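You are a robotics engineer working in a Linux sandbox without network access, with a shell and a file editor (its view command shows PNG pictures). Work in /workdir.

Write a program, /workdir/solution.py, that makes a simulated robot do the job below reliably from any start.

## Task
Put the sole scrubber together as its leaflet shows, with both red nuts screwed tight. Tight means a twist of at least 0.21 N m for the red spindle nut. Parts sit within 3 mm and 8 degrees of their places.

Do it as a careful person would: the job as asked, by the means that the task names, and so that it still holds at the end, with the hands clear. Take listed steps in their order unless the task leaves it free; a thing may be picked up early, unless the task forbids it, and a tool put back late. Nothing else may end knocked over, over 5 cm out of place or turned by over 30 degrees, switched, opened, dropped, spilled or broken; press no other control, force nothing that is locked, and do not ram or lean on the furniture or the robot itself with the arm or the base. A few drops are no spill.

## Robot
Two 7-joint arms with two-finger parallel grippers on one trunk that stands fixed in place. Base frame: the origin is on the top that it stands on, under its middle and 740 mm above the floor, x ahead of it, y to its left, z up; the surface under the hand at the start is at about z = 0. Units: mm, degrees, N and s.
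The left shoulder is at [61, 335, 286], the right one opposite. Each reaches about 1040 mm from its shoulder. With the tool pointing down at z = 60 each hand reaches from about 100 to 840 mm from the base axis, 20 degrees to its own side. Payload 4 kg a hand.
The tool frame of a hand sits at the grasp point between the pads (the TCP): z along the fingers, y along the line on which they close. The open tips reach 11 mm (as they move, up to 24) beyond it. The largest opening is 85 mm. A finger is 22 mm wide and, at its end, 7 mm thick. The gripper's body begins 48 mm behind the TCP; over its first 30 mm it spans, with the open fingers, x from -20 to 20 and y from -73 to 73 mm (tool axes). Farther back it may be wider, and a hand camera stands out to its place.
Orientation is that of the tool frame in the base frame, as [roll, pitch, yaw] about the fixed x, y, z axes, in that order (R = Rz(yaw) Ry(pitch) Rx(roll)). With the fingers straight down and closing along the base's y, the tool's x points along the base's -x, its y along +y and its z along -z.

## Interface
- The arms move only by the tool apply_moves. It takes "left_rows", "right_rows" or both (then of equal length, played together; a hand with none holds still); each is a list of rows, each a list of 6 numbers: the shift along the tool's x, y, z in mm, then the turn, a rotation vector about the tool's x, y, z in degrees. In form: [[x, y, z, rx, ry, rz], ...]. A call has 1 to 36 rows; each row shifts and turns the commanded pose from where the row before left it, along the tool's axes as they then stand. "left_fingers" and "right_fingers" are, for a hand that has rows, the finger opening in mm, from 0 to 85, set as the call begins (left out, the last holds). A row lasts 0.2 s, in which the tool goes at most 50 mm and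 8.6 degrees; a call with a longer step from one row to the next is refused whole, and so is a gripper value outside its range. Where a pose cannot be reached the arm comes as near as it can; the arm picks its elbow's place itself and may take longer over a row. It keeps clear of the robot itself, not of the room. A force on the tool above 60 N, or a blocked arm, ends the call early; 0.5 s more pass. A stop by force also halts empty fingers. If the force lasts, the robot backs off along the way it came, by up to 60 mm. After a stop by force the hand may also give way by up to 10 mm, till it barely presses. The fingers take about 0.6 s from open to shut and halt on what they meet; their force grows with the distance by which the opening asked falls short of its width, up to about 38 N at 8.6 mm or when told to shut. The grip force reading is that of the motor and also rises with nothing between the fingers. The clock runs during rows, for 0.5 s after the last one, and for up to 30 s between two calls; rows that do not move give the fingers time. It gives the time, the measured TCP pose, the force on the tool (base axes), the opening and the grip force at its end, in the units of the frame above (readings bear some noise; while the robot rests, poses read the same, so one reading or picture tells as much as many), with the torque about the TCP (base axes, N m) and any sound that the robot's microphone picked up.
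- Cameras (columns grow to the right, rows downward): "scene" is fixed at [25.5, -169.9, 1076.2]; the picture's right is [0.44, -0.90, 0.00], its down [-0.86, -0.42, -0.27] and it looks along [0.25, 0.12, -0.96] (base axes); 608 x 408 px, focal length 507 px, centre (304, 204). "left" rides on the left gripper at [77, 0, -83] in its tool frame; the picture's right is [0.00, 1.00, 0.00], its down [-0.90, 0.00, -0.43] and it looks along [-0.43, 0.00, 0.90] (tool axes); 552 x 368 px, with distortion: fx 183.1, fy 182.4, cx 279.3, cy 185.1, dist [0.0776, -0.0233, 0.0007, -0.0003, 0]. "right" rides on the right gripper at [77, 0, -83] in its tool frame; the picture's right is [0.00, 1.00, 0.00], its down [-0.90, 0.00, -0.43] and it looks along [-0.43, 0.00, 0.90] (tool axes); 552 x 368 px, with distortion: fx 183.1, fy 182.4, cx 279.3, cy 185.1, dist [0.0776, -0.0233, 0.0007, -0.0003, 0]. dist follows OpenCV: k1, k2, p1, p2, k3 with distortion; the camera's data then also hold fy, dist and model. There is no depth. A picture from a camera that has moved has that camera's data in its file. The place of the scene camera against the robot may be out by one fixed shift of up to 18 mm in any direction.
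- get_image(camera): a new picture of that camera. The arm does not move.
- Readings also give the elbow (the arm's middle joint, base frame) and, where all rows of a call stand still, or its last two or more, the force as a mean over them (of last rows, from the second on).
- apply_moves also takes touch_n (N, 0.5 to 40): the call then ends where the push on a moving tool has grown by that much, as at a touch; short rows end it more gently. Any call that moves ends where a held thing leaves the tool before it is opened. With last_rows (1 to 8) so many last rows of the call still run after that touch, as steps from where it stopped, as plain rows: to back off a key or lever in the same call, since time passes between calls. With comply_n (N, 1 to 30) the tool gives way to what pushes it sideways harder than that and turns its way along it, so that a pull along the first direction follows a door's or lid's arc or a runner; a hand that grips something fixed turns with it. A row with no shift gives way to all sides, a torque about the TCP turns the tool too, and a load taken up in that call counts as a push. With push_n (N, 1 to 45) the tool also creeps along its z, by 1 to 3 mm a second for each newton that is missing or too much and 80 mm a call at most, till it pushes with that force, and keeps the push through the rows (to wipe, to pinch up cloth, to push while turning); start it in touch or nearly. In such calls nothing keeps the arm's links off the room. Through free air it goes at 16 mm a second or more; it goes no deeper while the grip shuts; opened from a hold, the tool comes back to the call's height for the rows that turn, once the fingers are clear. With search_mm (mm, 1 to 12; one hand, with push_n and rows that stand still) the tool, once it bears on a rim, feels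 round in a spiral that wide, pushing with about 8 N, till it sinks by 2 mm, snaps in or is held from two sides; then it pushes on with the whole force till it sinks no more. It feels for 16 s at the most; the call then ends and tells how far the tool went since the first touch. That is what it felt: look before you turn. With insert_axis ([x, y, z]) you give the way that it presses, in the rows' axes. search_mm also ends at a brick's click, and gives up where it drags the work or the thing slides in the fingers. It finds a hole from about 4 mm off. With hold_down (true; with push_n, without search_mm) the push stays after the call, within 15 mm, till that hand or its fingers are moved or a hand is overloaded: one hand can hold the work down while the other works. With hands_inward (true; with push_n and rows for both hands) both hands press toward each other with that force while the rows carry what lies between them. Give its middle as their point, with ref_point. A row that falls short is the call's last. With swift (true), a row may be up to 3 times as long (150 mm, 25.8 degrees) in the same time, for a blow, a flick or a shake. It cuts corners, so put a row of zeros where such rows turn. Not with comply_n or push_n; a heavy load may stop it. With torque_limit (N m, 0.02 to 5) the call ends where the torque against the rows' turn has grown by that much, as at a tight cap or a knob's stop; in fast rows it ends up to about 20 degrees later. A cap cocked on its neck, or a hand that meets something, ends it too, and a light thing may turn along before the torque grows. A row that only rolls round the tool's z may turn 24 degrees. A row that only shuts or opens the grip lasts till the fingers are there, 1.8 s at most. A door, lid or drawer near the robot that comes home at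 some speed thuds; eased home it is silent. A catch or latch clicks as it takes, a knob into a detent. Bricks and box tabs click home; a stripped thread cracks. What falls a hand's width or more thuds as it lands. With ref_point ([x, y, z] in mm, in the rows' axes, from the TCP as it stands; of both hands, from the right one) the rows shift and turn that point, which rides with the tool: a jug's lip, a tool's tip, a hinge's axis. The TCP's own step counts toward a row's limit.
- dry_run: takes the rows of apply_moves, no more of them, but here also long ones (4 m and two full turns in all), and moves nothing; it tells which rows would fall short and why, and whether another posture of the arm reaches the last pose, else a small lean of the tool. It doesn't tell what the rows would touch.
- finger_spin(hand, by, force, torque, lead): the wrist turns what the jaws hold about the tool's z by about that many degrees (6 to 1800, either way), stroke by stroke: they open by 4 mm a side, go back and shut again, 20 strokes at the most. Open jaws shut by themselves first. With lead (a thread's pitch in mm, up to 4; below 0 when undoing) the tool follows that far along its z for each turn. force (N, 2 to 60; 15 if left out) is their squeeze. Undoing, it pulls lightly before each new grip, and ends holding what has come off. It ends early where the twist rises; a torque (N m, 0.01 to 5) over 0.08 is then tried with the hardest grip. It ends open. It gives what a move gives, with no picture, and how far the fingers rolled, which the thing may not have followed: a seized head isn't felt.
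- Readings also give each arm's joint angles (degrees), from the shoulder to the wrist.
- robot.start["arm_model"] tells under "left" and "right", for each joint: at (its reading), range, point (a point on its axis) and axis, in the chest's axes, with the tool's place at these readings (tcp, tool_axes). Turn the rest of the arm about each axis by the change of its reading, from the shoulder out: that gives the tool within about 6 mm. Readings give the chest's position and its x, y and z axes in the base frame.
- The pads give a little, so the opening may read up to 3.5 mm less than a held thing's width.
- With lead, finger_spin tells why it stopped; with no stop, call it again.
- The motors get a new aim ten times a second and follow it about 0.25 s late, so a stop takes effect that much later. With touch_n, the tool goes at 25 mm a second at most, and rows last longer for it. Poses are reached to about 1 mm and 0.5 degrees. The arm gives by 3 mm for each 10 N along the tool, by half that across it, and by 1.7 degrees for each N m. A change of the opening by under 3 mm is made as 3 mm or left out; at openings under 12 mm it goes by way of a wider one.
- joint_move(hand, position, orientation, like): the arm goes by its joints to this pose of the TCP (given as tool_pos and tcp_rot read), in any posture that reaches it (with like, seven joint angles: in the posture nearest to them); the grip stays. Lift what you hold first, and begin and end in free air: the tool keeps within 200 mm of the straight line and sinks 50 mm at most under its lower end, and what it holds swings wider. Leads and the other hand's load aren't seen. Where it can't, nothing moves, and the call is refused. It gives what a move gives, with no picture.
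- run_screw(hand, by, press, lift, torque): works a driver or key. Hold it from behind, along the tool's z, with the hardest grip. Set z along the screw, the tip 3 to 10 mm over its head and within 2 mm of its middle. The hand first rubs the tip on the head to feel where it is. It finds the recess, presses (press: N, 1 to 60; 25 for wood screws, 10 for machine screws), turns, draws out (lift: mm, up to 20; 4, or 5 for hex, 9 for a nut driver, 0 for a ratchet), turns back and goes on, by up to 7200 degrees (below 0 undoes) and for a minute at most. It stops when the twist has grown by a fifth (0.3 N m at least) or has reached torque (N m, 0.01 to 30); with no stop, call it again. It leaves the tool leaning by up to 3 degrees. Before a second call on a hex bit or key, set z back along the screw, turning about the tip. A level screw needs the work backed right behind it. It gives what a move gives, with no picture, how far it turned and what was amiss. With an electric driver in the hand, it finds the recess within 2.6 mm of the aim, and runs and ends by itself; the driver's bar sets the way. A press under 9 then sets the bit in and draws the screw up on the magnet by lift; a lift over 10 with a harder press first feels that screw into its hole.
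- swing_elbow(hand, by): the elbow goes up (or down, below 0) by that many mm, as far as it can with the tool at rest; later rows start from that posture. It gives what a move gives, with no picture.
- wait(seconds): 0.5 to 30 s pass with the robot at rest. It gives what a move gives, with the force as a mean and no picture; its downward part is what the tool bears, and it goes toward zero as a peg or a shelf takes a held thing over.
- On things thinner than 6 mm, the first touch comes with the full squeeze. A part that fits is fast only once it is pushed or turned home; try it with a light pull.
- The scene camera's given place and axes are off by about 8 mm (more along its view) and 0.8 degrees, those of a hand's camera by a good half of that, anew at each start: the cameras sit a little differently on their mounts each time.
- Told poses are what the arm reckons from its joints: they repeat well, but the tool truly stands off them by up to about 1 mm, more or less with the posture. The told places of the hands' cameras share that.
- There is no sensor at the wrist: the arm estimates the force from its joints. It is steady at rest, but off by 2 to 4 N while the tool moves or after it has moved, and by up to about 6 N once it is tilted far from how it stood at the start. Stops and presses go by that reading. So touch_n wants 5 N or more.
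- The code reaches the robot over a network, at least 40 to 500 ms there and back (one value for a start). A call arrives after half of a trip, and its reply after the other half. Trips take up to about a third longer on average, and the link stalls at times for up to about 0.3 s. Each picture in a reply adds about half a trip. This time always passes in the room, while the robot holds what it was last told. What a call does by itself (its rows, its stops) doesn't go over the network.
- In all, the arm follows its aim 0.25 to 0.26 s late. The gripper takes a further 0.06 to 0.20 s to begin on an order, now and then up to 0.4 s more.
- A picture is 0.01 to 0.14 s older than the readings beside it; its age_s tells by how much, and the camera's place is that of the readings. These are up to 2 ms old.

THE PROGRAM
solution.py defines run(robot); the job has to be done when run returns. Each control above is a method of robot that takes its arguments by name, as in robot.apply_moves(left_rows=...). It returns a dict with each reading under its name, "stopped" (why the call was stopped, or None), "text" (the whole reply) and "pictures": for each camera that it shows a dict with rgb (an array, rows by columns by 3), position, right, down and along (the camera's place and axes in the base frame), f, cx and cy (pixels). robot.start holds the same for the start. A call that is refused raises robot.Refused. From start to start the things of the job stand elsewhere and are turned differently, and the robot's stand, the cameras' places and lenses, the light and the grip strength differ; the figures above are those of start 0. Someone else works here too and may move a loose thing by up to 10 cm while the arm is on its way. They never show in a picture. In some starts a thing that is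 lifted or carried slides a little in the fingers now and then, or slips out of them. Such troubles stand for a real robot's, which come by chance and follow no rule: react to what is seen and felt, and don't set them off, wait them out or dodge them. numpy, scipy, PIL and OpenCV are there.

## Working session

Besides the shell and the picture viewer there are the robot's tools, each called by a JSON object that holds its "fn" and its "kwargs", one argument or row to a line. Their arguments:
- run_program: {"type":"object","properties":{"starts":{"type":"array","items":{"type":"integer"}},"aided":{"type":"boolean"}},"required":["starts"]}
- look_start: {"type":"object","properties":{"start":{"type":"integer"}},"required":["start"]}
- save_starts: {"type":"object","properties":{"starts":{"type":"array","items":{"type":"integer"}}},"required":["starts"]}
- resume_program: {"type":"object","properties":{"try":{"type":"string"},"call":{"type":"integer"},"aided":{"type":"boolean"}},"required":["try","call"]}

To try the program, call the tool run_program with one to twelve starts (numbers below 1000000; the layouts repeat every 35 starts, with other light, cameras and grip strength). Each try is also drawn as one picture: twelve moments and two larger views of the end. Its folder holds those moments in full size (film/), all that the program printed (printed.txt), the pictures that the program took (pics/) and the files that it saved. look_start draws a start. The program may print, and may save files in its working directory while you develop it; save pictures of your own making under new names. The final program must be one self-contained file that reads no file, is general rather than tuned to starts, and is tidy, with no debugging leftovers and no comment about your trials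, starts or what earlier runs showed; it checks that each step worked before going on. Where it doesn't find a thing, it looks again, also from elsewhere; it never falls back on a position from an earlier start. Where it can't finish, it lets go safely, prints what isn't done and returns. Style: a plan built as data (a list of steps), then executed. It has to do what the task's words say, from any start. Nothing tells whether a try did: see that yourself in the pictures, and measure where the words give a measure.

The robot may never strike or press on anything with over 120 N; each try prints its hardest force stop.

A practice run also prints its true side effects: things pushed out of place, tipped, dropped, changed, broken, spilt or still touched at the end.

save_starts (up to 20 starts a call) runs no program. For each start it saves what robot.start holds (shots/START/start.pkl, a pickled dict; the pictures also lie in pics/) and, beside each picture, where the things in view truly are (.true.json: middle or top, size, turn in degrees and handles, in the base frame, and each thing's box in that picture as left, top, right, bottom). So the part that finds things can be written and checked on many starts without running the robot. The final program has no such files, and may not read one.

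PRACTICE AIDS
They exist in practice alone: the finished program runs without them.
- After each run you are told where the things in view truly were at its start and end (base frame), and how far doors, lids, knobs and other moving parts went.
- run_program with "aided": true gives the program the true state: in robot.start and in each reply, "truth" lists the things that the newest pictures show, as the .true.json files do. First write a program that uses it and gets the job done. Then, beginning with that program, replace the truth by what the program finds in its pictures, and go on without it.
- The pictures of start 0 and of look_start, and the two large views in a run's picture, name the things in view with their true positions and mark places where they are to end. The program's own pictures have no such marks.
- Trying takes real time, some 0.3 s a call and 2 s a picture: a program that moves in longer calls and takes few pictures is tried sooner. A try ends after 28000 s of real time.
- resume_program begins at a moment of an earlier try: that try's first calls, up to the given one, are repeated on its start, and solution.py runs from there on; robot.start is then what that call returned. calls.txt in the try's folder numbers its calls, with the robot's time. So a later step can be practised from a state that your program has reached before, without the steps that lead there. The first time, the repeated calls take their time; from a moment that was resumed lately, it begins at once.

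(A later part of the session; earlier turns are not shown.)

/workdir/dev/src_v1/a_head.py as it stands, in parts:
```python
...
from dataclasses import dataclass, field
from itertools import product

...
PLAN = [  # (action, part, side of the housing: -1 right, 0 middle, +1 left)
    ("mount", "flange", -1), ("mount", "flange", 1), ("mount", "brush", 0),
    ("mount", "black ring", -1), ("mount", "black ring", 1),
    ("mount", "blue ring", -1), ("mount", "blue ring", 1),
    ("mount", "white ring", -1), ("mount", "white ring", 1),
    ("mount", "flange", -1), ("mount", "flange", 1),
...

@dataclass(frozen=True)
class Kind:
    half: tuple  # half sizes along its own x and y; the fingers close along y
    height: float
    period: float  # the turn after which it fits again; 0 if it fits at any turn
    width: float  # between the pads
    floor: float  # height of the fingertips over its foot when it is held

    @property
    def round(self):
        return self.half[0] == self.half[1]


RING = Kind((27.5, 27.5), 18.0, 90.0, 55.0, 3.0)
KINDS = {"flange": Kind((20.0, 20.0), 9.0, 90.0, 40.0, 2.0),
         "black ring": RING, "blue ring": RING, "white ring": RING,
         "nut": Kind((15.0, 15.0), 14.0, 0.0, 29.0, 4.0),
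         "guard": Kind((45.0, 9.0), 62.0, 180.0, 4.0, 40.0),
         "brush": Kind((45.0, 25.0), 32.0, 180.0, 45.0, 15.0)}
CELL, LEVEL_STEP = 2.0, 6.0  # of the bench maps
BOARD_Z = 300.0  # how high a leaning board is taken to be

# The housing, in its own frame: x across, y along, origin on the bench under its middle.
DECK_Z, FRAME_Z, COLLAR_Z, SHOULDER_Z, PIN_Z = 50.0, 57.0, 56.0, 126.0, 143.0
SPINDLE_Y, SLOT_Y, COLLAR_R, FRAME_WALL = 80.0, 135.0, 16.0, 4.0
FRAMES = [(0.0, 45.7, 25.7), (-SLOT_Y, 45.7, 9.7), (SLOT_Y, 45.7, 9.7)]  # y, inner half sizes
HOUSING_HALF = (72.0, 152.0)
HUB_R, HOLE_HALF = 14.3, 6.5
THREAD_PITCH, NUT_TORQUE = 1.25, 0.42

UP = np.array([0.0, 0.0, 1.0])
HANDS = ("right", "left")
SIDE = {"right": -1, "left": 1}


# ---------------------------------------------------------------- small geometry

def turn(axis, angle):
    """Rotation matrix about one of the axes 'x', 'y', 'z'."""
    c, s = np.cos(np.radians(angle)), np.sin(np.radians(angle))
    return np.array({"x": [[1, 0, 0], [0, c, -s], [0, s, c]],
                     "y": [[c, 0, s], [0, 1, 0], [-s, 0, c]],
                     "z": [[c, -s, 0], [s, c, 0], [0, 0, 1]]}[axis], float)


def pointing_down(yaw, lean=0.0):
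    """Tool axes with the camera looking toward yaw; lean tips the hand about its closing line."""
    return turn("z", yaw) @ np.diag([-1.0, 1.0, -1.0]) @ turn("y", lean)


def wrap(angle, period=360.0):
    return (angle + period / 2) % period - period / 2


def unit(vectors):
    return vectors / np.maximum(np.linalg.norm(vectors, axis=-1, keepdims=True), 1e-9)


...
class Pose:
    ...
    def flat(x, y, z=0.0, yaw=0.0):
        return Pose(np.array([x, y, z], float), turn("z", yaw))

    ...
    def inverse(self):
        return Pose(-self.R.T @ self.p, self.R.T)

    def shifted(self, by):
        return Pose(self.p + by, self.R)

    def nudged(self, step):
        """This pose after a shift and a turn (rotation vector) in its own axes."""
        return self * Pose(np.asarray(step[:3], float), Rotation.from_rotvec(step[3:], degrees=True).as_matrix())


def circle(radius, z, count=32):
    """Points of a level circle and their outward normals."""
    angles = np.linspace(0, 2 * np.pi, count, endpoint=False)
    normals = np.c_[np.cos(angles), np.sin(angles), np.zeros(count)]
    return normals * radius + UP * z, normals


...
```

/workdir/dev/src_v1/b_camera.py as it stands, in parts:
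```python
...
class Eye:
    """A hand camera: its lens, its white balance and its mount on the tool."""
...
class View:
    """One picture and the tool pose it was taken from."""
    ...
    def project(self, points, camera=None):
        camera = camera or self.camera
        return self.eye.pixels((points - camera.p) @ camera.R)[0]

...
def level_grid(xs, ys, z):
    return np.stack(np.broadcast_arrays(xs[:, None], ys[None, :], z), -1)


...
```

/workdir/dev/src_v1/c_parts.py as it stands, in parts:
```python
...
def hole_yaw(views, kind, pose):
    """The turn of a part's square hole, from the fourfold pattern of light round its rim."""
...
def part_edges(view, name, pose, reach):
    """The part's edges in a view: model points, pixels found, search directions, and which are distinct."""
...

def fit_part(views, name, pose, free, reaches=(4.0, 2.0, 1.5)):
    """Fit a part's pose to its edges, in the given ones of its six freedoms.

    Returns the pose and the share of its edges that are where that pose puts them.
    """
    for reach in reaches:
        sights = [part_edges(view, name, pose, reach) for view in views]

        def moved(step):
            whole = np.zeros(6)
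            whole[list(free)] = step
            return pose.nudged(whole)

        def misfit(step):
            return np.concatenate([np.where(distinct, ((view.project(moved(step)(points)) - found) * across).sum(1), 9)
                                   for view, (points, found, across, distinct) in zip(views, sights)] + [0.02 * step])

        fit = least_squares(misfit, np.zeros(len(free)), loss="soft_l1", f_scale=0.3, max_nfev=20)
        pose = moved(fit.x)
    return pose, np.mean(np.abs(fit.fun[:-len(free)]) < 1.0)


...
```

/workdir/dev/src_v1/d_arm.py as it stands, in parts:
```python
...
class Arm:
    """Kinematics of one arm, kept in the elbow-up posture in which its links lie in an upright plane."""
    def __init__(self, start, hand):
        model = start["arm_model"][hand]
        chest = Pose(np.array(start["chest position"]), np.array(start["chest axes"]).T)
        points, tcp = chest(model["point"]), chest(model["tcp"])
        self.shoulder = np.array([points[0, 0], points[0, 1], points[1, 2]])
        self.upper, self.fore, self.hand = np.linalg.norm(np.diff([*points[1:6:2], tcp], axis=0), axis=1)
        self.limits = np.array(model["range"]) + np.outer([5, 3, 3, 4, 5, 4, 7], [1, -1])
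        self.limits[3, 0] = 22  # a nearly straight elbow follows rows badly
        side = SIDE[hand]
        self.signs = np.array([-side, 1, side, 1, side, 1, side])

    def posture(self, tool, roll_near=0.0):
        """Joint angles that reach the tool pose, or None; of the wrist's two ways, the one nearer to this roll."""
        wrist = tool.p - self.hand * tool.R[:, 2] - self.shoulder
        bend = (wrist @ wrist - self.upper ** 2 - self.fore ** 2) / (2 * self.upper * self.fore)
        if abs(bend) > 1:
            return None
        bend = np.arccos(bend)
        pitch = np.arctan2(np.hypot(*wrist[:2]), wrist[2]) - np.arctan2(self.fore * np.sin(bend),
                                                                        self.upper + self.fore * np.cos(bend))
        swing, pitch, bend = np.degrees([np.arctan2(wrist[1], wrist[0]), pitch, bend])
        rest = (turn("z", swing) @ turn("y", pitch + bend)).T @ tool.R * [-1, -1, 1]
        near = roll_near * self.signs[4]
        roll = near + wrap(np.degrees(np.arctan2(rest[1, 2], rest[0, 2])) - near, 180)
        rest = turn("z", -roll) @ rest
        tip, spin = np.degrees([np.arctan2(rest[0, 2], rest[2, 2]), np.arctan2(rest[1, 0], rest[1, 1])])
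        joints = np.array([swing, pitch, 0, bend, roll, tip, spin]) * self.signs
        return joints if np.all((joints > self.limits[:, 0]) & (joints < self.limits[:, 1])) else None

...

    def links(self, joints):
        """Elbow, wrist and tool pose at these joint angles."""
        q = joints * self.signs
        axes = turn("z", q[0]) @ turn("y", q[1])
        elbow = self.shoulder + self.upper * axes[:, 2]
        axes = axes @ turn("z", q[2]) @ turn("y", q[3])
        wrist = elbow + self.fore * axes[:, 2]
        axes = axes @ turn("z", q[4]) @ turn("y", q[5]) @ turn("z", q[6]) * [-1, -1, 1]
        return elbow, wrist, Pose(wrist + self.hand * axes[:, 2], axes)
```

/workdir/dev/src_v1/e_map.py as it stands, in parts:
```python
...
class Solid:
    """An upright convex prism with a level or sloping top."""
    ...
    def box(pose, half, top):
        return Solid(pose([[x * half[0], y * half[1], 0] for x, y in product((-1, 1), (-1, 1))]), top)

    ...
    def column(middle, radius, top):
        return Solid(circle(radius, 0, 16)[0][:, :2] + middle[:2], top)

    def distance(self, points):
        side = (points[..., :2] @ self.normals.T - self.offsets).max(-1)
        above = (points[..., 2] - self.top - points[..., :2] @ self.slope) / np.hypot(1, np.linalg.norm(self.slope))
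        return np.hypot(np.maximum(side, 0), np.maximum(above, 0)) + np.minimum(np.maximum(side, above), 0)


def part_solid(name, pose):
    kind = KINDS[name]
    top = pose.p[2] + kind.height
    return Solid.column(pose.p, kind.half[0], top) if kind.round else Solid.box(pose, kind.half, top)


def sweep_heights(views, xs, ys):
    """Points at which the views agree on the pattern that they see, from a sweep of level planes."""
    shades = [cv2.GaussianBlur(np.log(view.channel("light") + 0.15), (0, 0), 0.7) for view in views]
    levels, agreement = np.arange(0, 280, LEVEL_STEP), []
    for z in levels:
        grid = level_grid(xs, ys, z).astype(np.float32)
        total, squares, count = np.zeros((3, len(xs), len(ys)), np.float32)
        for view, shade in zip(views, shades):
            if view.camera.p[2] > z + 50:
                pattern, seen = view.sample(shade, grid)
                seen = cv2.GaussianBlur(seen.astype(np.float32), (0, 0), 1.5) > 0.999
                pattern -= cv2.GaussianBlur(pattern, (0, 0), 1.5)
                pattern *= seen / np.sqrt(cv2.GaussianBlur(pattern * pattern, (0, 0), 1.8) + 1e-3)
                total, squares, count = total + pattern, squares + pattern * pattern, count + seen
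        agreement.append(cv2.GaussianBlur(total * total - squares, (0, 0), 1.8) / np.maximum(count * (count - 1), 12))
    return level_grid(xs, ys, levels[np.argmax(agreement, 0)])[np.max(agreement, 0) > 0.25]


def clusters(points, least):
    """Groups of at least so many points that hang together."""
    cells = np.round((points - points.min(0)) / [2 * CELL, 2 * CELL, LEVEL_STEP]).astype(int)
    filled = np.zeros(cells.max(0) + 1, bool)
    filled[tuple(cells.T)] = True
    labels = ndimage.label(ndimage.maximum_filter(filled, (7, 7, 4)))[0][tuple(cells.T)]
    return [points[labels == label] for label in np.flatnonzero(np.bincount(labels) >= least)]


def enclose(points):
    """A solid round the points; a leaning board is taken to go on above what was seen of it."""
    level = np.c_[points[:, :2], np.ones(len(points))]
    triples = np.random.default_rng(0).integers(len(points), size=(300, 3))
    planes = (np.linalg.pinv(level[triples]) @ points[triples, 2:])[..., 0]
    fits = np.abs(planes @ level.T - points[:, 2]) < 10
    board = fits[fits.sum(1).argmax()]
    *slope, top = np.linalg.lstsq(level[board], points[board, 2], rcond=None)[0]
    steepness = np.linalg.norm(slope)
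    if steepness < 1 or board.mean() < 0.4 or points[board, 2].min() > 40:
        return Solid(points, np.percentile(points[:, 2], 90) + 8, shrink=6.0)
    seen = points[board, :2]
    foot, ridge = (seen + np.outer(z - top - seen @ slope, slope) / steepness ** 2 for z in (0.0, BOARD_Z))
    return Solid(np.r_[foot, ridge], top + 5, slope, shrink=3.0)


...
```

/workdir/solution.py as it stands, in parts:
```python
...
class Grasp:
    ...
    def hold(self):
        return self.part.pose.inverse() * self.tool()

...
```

View /workdir/viz/p.png

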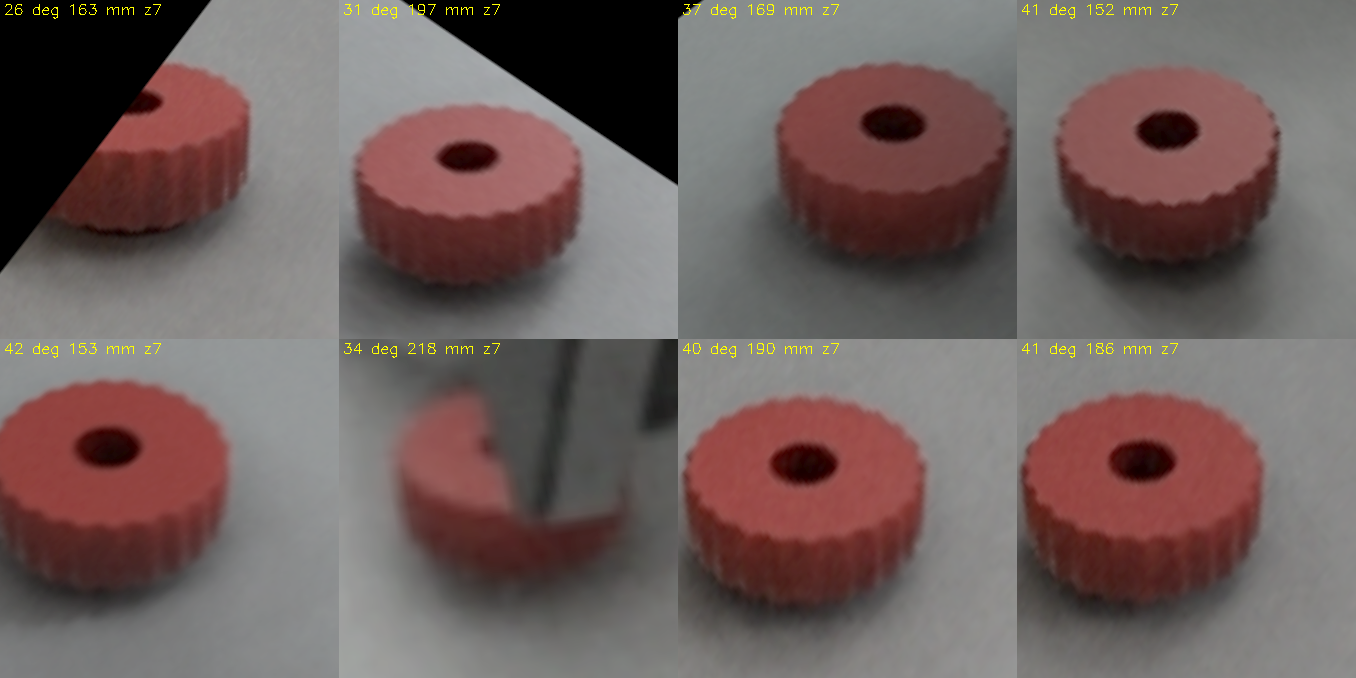

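```bash
cd /workdir && python - <<'EOF'
import re
s=open('src/a_head.py').read()
a=s.index('@dataclass(frozen=True)'); b=s.index('CELL, LEVEL_STEP')
s=s[:a]+'''@dataclass(frozen=True)
class Kind:
    slabs: tuple  # from its foot up: half sizes along its own x and y, and the height of each slab's top
    period: float  # the turn after which it fits again; 0 if it fits at any turn
    width: float  # between the pads, which close along its y
    floor: float  # height of the fingertips over its foot when it is held

    @cached_property
    def half(self):
        return max(self.slabs)[:2]

    @property
    def height(self):
        return self.slabs[-1][2]

    @property
    def round(self):
        return self.half[0] == self.half[1]

    @cached_property
    def hull(self):
        """Points whose convex hull is the part's."""
        points, bottom = [], 0.0
        for half_x, half_y, top in self.slabs:
            for z in (bottom, top):
                points += list(circle(half_x, z, 24)[0]) if self.round else product((-half_x, half_x), (-half_y, half_y), [z])
            bottom = top
        return np.array(points)


RING = Kind(((27.5, 27.5, 18.0),), 90.0, 55.0, 3.0)
KINDS = {"flange": Kind(((20.0, 20.0, 9.0),), 90.0, 40.0, 2.0),
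         "black ring": RING, "blue ring": RING, "white ring": RING,
         "nut": Kind(((10.0, 10.0, 4.0), (15.0, 15.0, 14.0)), 0.0, 29.0, 4.0),
         "guard": Kind(((45.0, 9.0, 15.0), (45.0, 2.5, 62.0)), 180.0, 4.0, 40.0),
         "brush": Kind(((45.0, 25.0, 12.0), (42.5, 22.5, 32.0)), 180.0, 45.0, 15.0)}
'''+s[b:]
s=s.replace('from itertools import product','from functools import cached_property\nfrom itertools import product')
s=s.replace('''    def nudged(self, step):''','''    def step_to(self, other):
        """The shift and the turn (rotation vector), in this pose's own axes, that lead to the other."""
        return np.r_[self.R.T @ (other.p - self.p), Rotation.from_matrix(self.R.T @ other.R).as_rotvec(degrees=True)]

    def nudged(self, step):''')
open('src/a_head.py','w').write(s)

s=open('src/d_arm.py').read()
a=s.index('    def posture('); b=s.index('    def links(')
s=s[:a]+'''    def posture(self, tool):
        """Joint angles that reach the tool pose, or None."""
        wrist = tool.p - self.hand * tool.R[:, 2] - self.shoulder
        bend = (wrist @ wrist - self.upper ** 2 - self.fore ** 2) / (2 * self.upper * self.fore)
        if abs(bend) > 1:
            return None
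        bend = np.arccos(bend)
        pitch = np.arctan2(np.hypot(*wrist[:2]), wrist[2]) - np.arctan2(self.fore * np.sin(bend),
                                                                        self.upper + self.fore * np.cos(bend))
        swing, pitch, bend = np.degrees([np.arctan2(wrist[1], wrist[0]), pitch, bend])
        rest = (turn("z", swing) @ turn("y", pitch + bend)).T @ tool.R * [-1, -1, 1]
        roll = np.degrees(np.arctan2(rest[1, 2], rest[0, 2]))
        rest = turn("z", -roll) @ rest
        tip, spin = np.degrees([np.arctan2(rest[0, 2], rest[2, 2]), np.arctan2(rest[1, 0], rest[1, 1])])
        joints = np.array([swing, pitch, 0, bend, roll, tip, spin]) * self.signs
        return joints if np.all((joints > self.limits[:, 0]) & (joints < self.limits[:, 1])) else None

    def follow(self, tools):
        """Postures that go smoothly through a row of tool poses, or None."""
        postures = []
        for tool in tools:
            postures.append(self.posture(tool))
            if postures[-1] is None:
                return None
        return postures if np.abs(np.diff(postures, axis=0)).max(initial=0) < 35 else None

    def legs(self, start, goal):
        """Postures that cut a swing into legs so short that the arm takes each straight in its joints."""
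        middle = (start + goal) / 2
        ends = [self.links(joints)[2].p for joints in (start, middle, goal)]
        if np.linalg.norm((ends[0] + ends[2]) / 2 - ends[1]) < 70 and np.all(np.abs(goal - start) < [90] * 6 + [140]):
            return [goal]
        return self.legs(start, middle) + self.legs(middle, goal)

'''+s[b:]
s=s.replace('''        self.limits[3, 0] = 22  # a nearly straight elbow follows rows badly
''','''        self.limits[3, 0], self.limits[5, 0] = 22, 12  # a nearly straight elbow or wrist follows rows badly
''')
open('src/d_arm.py','w').write(s)

s=open('src/e_map.py').read()
a=s.index('def part_solid'); b=s.index('def sweep_heights')
s=s[:a]+'''def part_solid(kind, pose):
    hull = pose(kind.hull)
    return Solid(hull, hull[:, 2].max())


'''+s[b:]
s=s.replace('+ 8, shrink=6.0)','+ 8, shrink=2.0)')
open('src/e_map.py','w').write(s)

s=open('src/c_parts.py').read()
a=s.index('def fit_part')
s=s[:a]+'''def fit_part(views, name, pose, freedoms, reaches=(4.0, 2.0, 1.5)):
    """Fit a part's pose to its edges; the freedoms are the steps, in its own axes, that it may take.

    Returns the pose and the share of its edges that are where that pose puts them.
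    """
    for reach in reaches:
        sights = [part_edges(view, name, pose, reach) for view in views]

        def misfit(amounts):
            moved = pose.nudged(amounts @ freedoms)
            return np.concatenate([np.where(distinct, ((view.project(moved(points)) - found) * across).sum(1), 9)
                                   for view, (points, found, across, distinct) in zip(views, sights)] + [0.02 * amounts])

        fit = least_squares(misfit, np.zeros(len(freedoms)), loss="soft_l1", f_scale=0.3, max_nfev=20)
        pose = pose.nudged(fit.x @ freedoms)
    return pose, np.mean(np.abs(fit.fun[:-len(freedoms)]) < 1.0)


def measure(views, name, pose):
    """Pose of a part that stands level about here, and the share of its edges that bear it out."""
    kind = KINDS[name]
    freedoms = np.eye(6)[[0, 1] if kind.round else [0, 1, 5]]
    if kind.period != 90:
        return fit_part(views, name, pose, freedoms)
    for reaches in ((4.0, 2.0), (1.5,)):
        pose, support = fit_part(views, name, Pose.flat(*pose.p, hole_yaw(views, kind, pose)), freedoms, reaches)
    return Pose.flat(*pose.p, hole_yaw(views, kind, pose)), support


def measure_height(view, name, pose, offsets):
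    """Pose of a part that is about so far above or below this pose, and the share of its edges that bear it out."""
    fits = [fit_part([view], name, pose.shifted(UP * offset), np.eye(6)[[2]], (2.0, 1.5)) for offset in offsets]
    return max(fits, key=lambda fit: fit[1])


'''
open('src/c_parts.py','w').write(s)
EOF
cat > src/f_hand.py <<'EOF'
class Setback(Exception):
    """Something did not go as planned; the step can be tried anew."""


@dataclass
class Load:
    part: "Part"
    hold: Pose  # the tool's pose in the part's frame
    width: float


class Hand:
    """One arm with its gripper and camera, as the program drives it."""

    def __init__(self, robot, name):
        self.robot, self.name = robot, name
        self.arm = Arm(robot.start, name)
        self.read(robot.start)
        self.aim = self.tool  # the commanded pose, from which rows go on
        self.trail = []  # the poses by which the hand gets back from its work into free air
        self.load = None
        self.parked = False
        self.eye = Eye(robot.start["pictures"][name], self.tool)

    def read(self, reply):
        rotation = Rotation.from_euler("xyz", reply[f"{self.name}_tcp_rot"], degrees=True)
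        self.tool = Pose(np.array(reply[f"{self.name}_tool_pos"], float), rotation.as_matrix())
        self.joints = np.array(reply[f"{self.name}_joint angles"], float)
        self.width = reply[f"{self.name}_width"]
        self.stopped = reply["stopped"] or ""

    def holds(self, width):
        return max(width - 4, 2) < self.width < width + 6.5

    def check_load(self):
        if self.load and not self.holds(self.load.width):
            raise Setback(f"the {self.load.part.name} has slipped out of the fingers")

    def look(self):
        return View(self.eye, self.robot.get_image(camera=self.name)["pictures"][self.name]["rgb"], self.tool)

    def swing(self, joints, back=True):
        """Go to a posture by the joints; where something stops the arm, it goes back by a leg."""
        for leg in self.arm.legs(self.joints, joints):
            start, goal = self.joints, self.arm.links(leg)[2]
            angles = Rotation.from_matrix(goal.R).as_euler("xyz", degrees=True)
            try:
                self.read(self.robot.joint_move(hand=self.name, position=goal.p.tolist(), orientation=angles.tolist(),
                                                like=leg.tolist()))
            except self.robot.Refused as refusal:
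                raise Setback(f"a move was refused: {refusal}") from refusal
            stopped, arrived = self.stopped, not self.stopped and np.linalg.norm(self.tool.p - goal.p) < 4
            self.aim, self.parked = goal if arrived else self.tool, False
            self.check_load()
            if not arrived:
                if back:
                    self.swing(start, back=False)
                raise Setback(f"the arm did not arrive: {stopped}")

    def can_follow(self, tools):
        rows = [start.step_to(goal).tolist() for start, goal in zip([self.aim] + tools, tools)]
        return "fall short" not in self.robot.dry_run(**{f"{self.name}_rows": rows})["text"]

    def slide(self, goal, step=30.0, opening=None, **options):
        """Go straight to a pose; true if the tool got there with no stop."""
        start = self.aim
        way, twist = goal.p - start.p, start.step_to(goal)[3:]
        count = int(np.clip(np.ceil(max(np.linalg.norm(way) / step, np.linalg.norm(twist) / 6)), 1, 36))
        axes = [start.nudged([0, 0, 0, *twist * k / count]).R for k in range(count)]
        options[f"{self.name}_rows"] = [[*(R.T @ way / count).tolist(), *(twist / count).tolist()] for R in axes]
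        if opening is not None:
            options[f"{self.name}_fingers"] = float(opening)
        self.read(self.robot.apply_moves(**options))
        arrived = not self.stopped and np.linalg.norm(self.tool.p - goal.p) < 5
        if arrived:
            self.aim = goal
        elif "row's line" in self.stopped:
            share = np.clip((self.tool.p - start.p) @ way / max(way @ way, 1e-9), 0, 1)
            self.aim = start.nudged([*start.R.T @ way * share, *twist * share])
        else:
            self.aim = self.tool
        self.check_load()
        return arrived

    def move(self, goal, **options):
        if not self.slide(goal, **options):
            raise Setback(f"the tool did not arrive: {self.stopped or 'it fell short'}")

    def rise(self):
        """Go back up the trail."""
        while self.trail:
            goal = self.trail.pop()
            if goal.p[2] > self.aim.p[2] + 1:
                self.move(goal, touch_n=20)

    def grip(self, opening):
        self.slide(self.aim, opening=opening)

    def let_go(self):
        self.load = None
        self.grip(min(self.width + RELEASE, 85))

    def spin(self, torque):
        """Screw down the nut between the fingers; true once the twist has risen to the torque."""
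        self.read(self.robot.finger_spin(hand=self.name, by=1440, force=15, torque=torque, lead=THREAD_PITCH))
        self.aim = self.tool
        return "rose to the torque" in self.stopped


EOF
cat > src/g_plan.py <<'EOF'
# ---------------------------------------------------------------- choosing grasps and ways

PARK = np.array([0.0, -10, 0, 40, 0, 50, 90])
LEANS = range(-40, 61, 10)
APPROACH = (150, 110, 70, 35, 0)  # heights over a grasp or a place; the first is where the arm swings in
HOVER_Z = 180.0  # of a part's foot over the housing
LOWEST_ON_SPINDLE = 75.0  # any lower and the spindle's pin would meet the palm
SPARE, RELEASE = 16.0, 11.0  # how much wider than a part the fingers come down on it, and leave it


def tip_reach(opening):
    """How far the fingertips stand beyond the TCP."""
    return np.interp(opening, [10, 30, 40, 50, 55, 65, 75, 85], [24.5, 23.7, 22.6, 21.1, 20.1, 17.8, 14.8, 11.0])


@cache
def hand_balls(opening):
    """Balls that cover the hand: rows of x, y, z in the tool's axes and radius."""
    tip, half = tip_reach(opening), opening / 2
    knuckle = [np.interp(opening, [0, 50, 85], values) for values in ([55, 61, 62], [-64, -76, -87])]
    finger = np.array([(x, half + 3.5, tip - 3.5, 3.5) for x in (-7.5, 0, 7.5)]
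                      + [(x, half + out, tip - back, out) for x in (-5, 5) for out, back in ((6, 19), (8, 36))]
                      + [(x, y, z, 11) for x in (-6, 6) for y, z in np.linspace((half + 15, tip - 50), knuckle, 4)]
                      + [(0, 0.6 * half + 8, -52, 20), (0, 30, -88, 24), (56, 11, -146, 18), (56, 32, -146, 18)])
    body = ([(0, 0, -68, 21), (-41, 0, -95, 19), (-41, 0, -110, 19), (82, 0, -99, 21), (55, 0, -116, 11)]
            + [(0, 0, -z, 42 if z < 220 else 47) for z in range(120, 320, 30)])
    return np.r_[finger, finger * [1, -1, 1, 1], body]


def load_balls(load):
    """Balls that cover the hand together with the edges of its load."""
    hull = load.hold.inverse()(load.part.kind.hull)
    points = hull[::2] if load.part.kind.round else np.array([(a + b) / 2 for a, b in product(hull, hull)])
    return np.r_[hand_balls(load.width), np.c_[points, np.ones(len(points))]]


def clearance(arm, postures, balls, solids):
    """For each posture, the least gap between the solids or the bench and the arm with these balls on its tool."""
    points = []
    for joints in postures:
        elbow, wrist, tool = arm.links(joints)
        points.append(np.r_[tool(balls[:, :3]), np.linspace(wrist, elbow, 7), np.linspace(elbow, arm.shoulder, 9)[:5]])
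    points, radii = np.array(points), np.r_[balls[:, 3], np.full(12, 50.0)]
    over_bench = np.where(radii > 10, points[..., 2], np.inf)  # the fingers may come near it
    return (np.min([over_bench] + [solid.distance(points) for solid in solids], 0) - radii).min(1)


def room(arm, tools, balls, solids):
    """The clearance along a row of tool poses; far below zero if the arm can't follow them smoothly."""
    postures = arm.follow(tools)
    return clearance(arm, postures, balls, solids).min() if postures else -999.0


def awkwardness(arm, tool):
    """Grows where the wrist is nearly straight, turned over or near the end of its spin."""
    joints = arm.posture(tool)
    if joints is None:
        return 999.0
    roll, tip, spin = np.abs(joints[4:])
    return max(30 - tip, 0) / 5 + max(roll - 60, 0) / 25 + (spin / 150) ** 4


def lowering(kind, seat, hold):
    """Tool poses on the way from over the housing down to where a part is let go."""
    lowest = max(seat.p[2], LOWEST_ON_SPINDLE * kind.round)
    return [seat.shifted(UP * (z - seat.p[2])) * hold for z in np.linspace(HOVER_Z, lowest, 4)]


def descent(tool):
    return [tool.shifted(UP * above) for above in APPROACH]


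def best_of(options, cost, merit, cap):
    """The option whose capped merit less its cost is highest, and that score."""
    best, top = None, -100.0
    for price, option in sorted(((cost(option), option) for option in options), key=lambda pair: pair[0]):
        if cap - price <= top:
            break
        score = min(merit(option), cap) - price
        if score > top:
            best, top = option, score
    return best, top


def way_out(arm, tool, balls, solids, straight):
    """A trail from free air down to a tool pose: its last stretch is upright, the rest slants off what is near."""
    def trail(shift):
        return [tool.shifted(by) for by in (shift, shift * [1, 1, 0] + UP * (straight + 25), UP * straight)]

    def merit(shift):
        top, knee, low = trail(shift)
        postures = arm.follow([Pose(p, tool.R) for p in [*np.linspace(tool.p, low.p, 2), *np.linspace(low.p, knee.p, 4)[1:],
                                                         *np.linspace(knee.p, top.p, 5)[1:]]])
        if not postures:
            return -999.0
        gaps = clearance(arm, postures, balls, solids)
        return min(gaps[4:].min(), 18) + 0.3 * min(gaps[-1], 40) + 3 * min(gaps.min() - min(gaps[0], 6), 0)

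    shifts = [shift for top in (APPROACH[0], 210) for shift in [UP * top, *circle(25, top, 8)[0], *circle(50, top, 8)[0]]]
    best = best_of(shifts, lambda shift: 0.05 * np.hypot(*shift[:2]) + 0.02 * shift[2], merit, 30)[0]
    return trail(best) if best is not None and best[:2].any() else [tool.shifted(UP * APPROACH[0] if best is None else best)]


@dataclass(eq=False)
class Part:
    name: str
    pose: Pose = None  # None while it isn't known where the part is
    mounted: bool = False
    tries: list = field(default_factory=list)  # the grasps that were tried on it

    @property
    def kind(self):
        return KINDS[self.name]

    @property
    def stance(self):
        """The one of its own axes that points up the most."""
        up = self.pose.R[2]
        return np.sign(up) * (np.abs(up) == np.abs(up).max())

    @property
    def ready(self):
        """Whether it stands upright on the bench."""
        return self.pose.R[2, 2] > 0.998 and self.pose.p[2] < 2

    @property
    def width(self):
        """Across its height where it lies on its side, else across its y."""
        return self.kind.height if self.stance[1] else self.kind.width

    def rests(self):
        """Its orientations on the bench after it is set down, at most a quarter turn about the pads nearer to upright."""
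        if self.stance[1] or self.stance[2] < 0:
            return [turn("y", 90), turn("y", -90)]
        return [np.eye(3)]


@dataclass
class Grasp:
    hand: Hand
    part: Part
    yaw: float
    lean: float

    def tool(self):
        """The tool's pose with the pads on the part."""
        part, kind, pose = self.part, self.part.kind, self.part.pose
        across = turn("z", self.yaw)[:, 1]
        if kind.round:
            closing = unit(across - pose.R[:, 2] * (pose.R[:, 2] @ across))
        else:
            closing = pose.R[:, 2 if part.stance[1] else 1]
            closing = closing * np.sign(closing @ across)
        ahead = unit(np.cross(closing, UP))
        axes = np.c_[ahead, closing, np.cross(ahead, closing)] @ pointing_down(0, self.lean)
        tip = tip_reach(part.width)
        pinch = axes @ [-4 * np.clip(self.lean / 20, -1, 1), 0, tip - 6]
        drop = -tip * axes[2, 2] + 11 * abs(axes[2, 0]) + (part.width / 2 + 5) * abs(axes[2, 1])
        middle = pose([0, 0, kind.height / 2 if part.stance[1] else max(kind.height / 2, kind.floor + 2)])
        floor = pose(kind.hull)[:, 2].min() + (kind.floor if part.ready else 1.5)
        tips = floor if part.ready else max(floor, middle[2] - 13)
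        return Pose(np.array([middle[0] - pinch[0], middle[1] - pinch[1], tips + drop]), axes)

    def load(self):
        return Load(self.part, self.part.pose.inverse() * self.tool(), self.part.width)

    def cost(self):
        """Prefer an upright hand, a short reach, the arm that is at work already, and no repeat of a failure."""
        repeats = sum(3 + 7 * (other.hand is self.hand) * np.exp(-abs(wrap(other.yaw - self.yaw)) / 40
                                                                 - abs(other.lean - self.lean) / 20)
                      for other in self.part.tries)
        offset, tool = self.part.pose.p - self.hand.arm.shoulder, self.tool()
        return (0.15 * abs(self.lean) + 0.15 * max(-self.lean, 0) + 40 * abs(tool.R[2, 1]) + 0.006 * np.hypot(*offset[:2])
                + repeats + 1.0 * self.hand.parked + awkwardness(self.hand.arm, tool))


class Bench:
    """What is known of the bench: the housing as each arm reckons it, the parts, and all else as solids."""

    def __init__(self, hands):
        self.hands, self.housing, self.others = hands, {}, []
        self.parts = [Part(name) for action, name, _ in PLAN if action == "mount"]

    def loose(self, name=None):
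        return [part for part in self.parts if part.pose and not part.mounted and name in (None, part.name)]

    def solids(self, hand, without=None, axis=None):
        """All that this hand has to keep off, but for one part or what stands on one upright axis."""
        housing = self.housing[hand.name]
        things = [part_solid(part.kind, part.pose) for part in self.parts if part.pose and part is not without]
        things += [Solid.column(housing([0, side * SPINDLE_Y, 0]), 7, PIN_Z) for side in (-1, 1)]
        things = [solid for solid in things if axis is None or np.hypot(*(solid.middle - axis)[:2]) > 6]
        bases = [Solid.column(other.arm.shoulder, *((50, 345) if other is hand else (62, 760))) for other in self.hands]
        trunk = [Solid.column(np.zeros(2), 62, 135), Solid.column(np.zeros(2), 36, 1100)]
        return things + bases + trunk + [Solid.box(housing, HOUSING_HALF, FRAME_Z)] + self.others

    def seat(self, hand, name, side):
        """Where the next part of this name goes."""
        housing = self.housing[hand.name]
        if not KINDS[name].round:
            return housing * Pose.flat(0, side * SLOT_Y, DECK_Z)
        axis = housing([0, side * SPINDLE_Y, 0])
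        below = [part.kind.height for part in self.parts if part.mounted and np.hypot(*(part.pose.p - axis)[:2]) < 6]
        return housing * Pose.flat(0, side * SPINDLE_Y, COLLAR_Z + sum(below))

    def seating(self, hand, load, side):
        """The best of the turns in which a load fits its seat, and its score."""
        kind, seat = load.part.kind, self.seat(hand, load.part.name, side)
        balls, solids = hand_balls(kind.width + RELEASE), self.solids(hand, load.part, seat.p)
        return best_of([seat * Pose.flat(0, 0, 0, yaw) for yaw in np.arange(0, 360, kind.period or 30)],
                       lambda pose: awkwardness(hand.arm, pose * load.hold),
                       lambda pose: room(hand.arm, lowering(kind, pose, load.hold), balls, solids), 6)

    def laying(self, hand, load):
        """The best pose in which to set a load down on a free patch of the bench, and its score."""
        part, balls, solids = load.part, hand_balls(min(load.width + RELEASE, 85)), self.solids(hand, load.part)
        spots = level_grid(np.arange(160, 560, 40), np.arange(-440, 441, 40), 0.0).reshape(-1, 3)
        spare = np.min([solid.distance(spots) for solid in solids], 0) - np.hypot(*part.kind.half)
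        worth = np.minimum(spare, 60) - 0.03 * np.linalg.norm(spots - part.pose.p, axis=1)
        options = []
        for index, rest, yaw in product(np.argsort(-worth)[:8], part.rests(), range(0, 360, 30)):
            hull = part.kind.hull @ (turn("z", yaw) @ rest).T
            pose = Pose(spots[index] - [*hull.mean(0)[:2], hull[:, 2].min()], turn("z", yaw) @ rest)
            if spare[index] > 10 and (pose * load.hold).R[2, 2] < -0.3:
                options.append((pose, 0.05 * (worth.max() - worth[index])))
        best, score = best_of(options, lambda option: option[1] + awkwardness(hand.arm, option[0] * load.hold),
                              lambda option: room(hand.arm, descent(option[0] * load.hold), balls, solids) - 8, 6)
        return best and best[0], score

    def choose_grasp(self, parts, side):
        """The one of these parts, the arm and the grasp with the most room at both ends."""
        options = [Grasp(hand, part, yaw, lean) for part, hand, lean in product(parts, self.hands, LEANS)
                   for yaw in range(0, 360, 10 if part.kind.round else 90)]
        solids = {(hand, part): self.solids(hand, part) for part, hand in product(parts, self.hands)}

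        def merit(grasp):
            hand, part = grasp.hand, grasp.part
            gap = room(hand.arm, descent(grasp.tool()), hand_balls(part.width + SPARE), solids[hand, part])
            if gap < -15:
                return -999.0
            then = self.seating(hand, grasp.load(), side) if part.ready else self.laying(hand, grasp.load())
            return min(gap, 14) + 2 * min(gap - 4, 0) + min(then[1] - 5, 0)

        return best_of(options, Grasp.cost, merit, 14)[0]

    def route(self, hand, goal):
        """Postures by which the arm swings to a goal posture with room to spare."""
        if not self.others:  # the survey keeps high above the bench
            return [goal]
        arm, start = hand.arm, hand.joints
        balls = load_balls(hand.load) if hand.load else hand_balls(round(hand.width))
        solids = self.solids(hand, hand.load and hand.load.part)

        def beside(joints):
            shifts = [UP * 70, UP * 160, *circle(110, 90, 8)[0]]
            return [via for via in (arm.posture(arm.links(joints)[2].shifted(by)) for by in shifts) if via is not None]

        def merit(way):
            legs = [np.linspace(a, b, 2 + int(np.abs(b - a).max() / 4)) for a, b in zip([start] + way, way)]
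            return clearance(arm, np.concatenate(legs), balls, solids).min()

        ends = min(*clearance(arm, [start, goal], balls, solids), 30)
        ways = [[goal]] + [[via, goal] for joints in (start, goal, (start + goal) / 2) for via in beside(joints)]
        ways += [[first, second, goal] for first, second in product(beside(start), beside(goal))]
        way = best_of(ways, lambda option: 3 * len(option), merit, ends - 2)[0]
        if not way or merit(way) < min(ends - 4, 14):
            raise Setback("there is no free way for the arm")
        return way


EOF
sed -i 's/from functools import cached_property/from functools import cache, cached_property/' src/a_head.py
```

```text
(no output)
```

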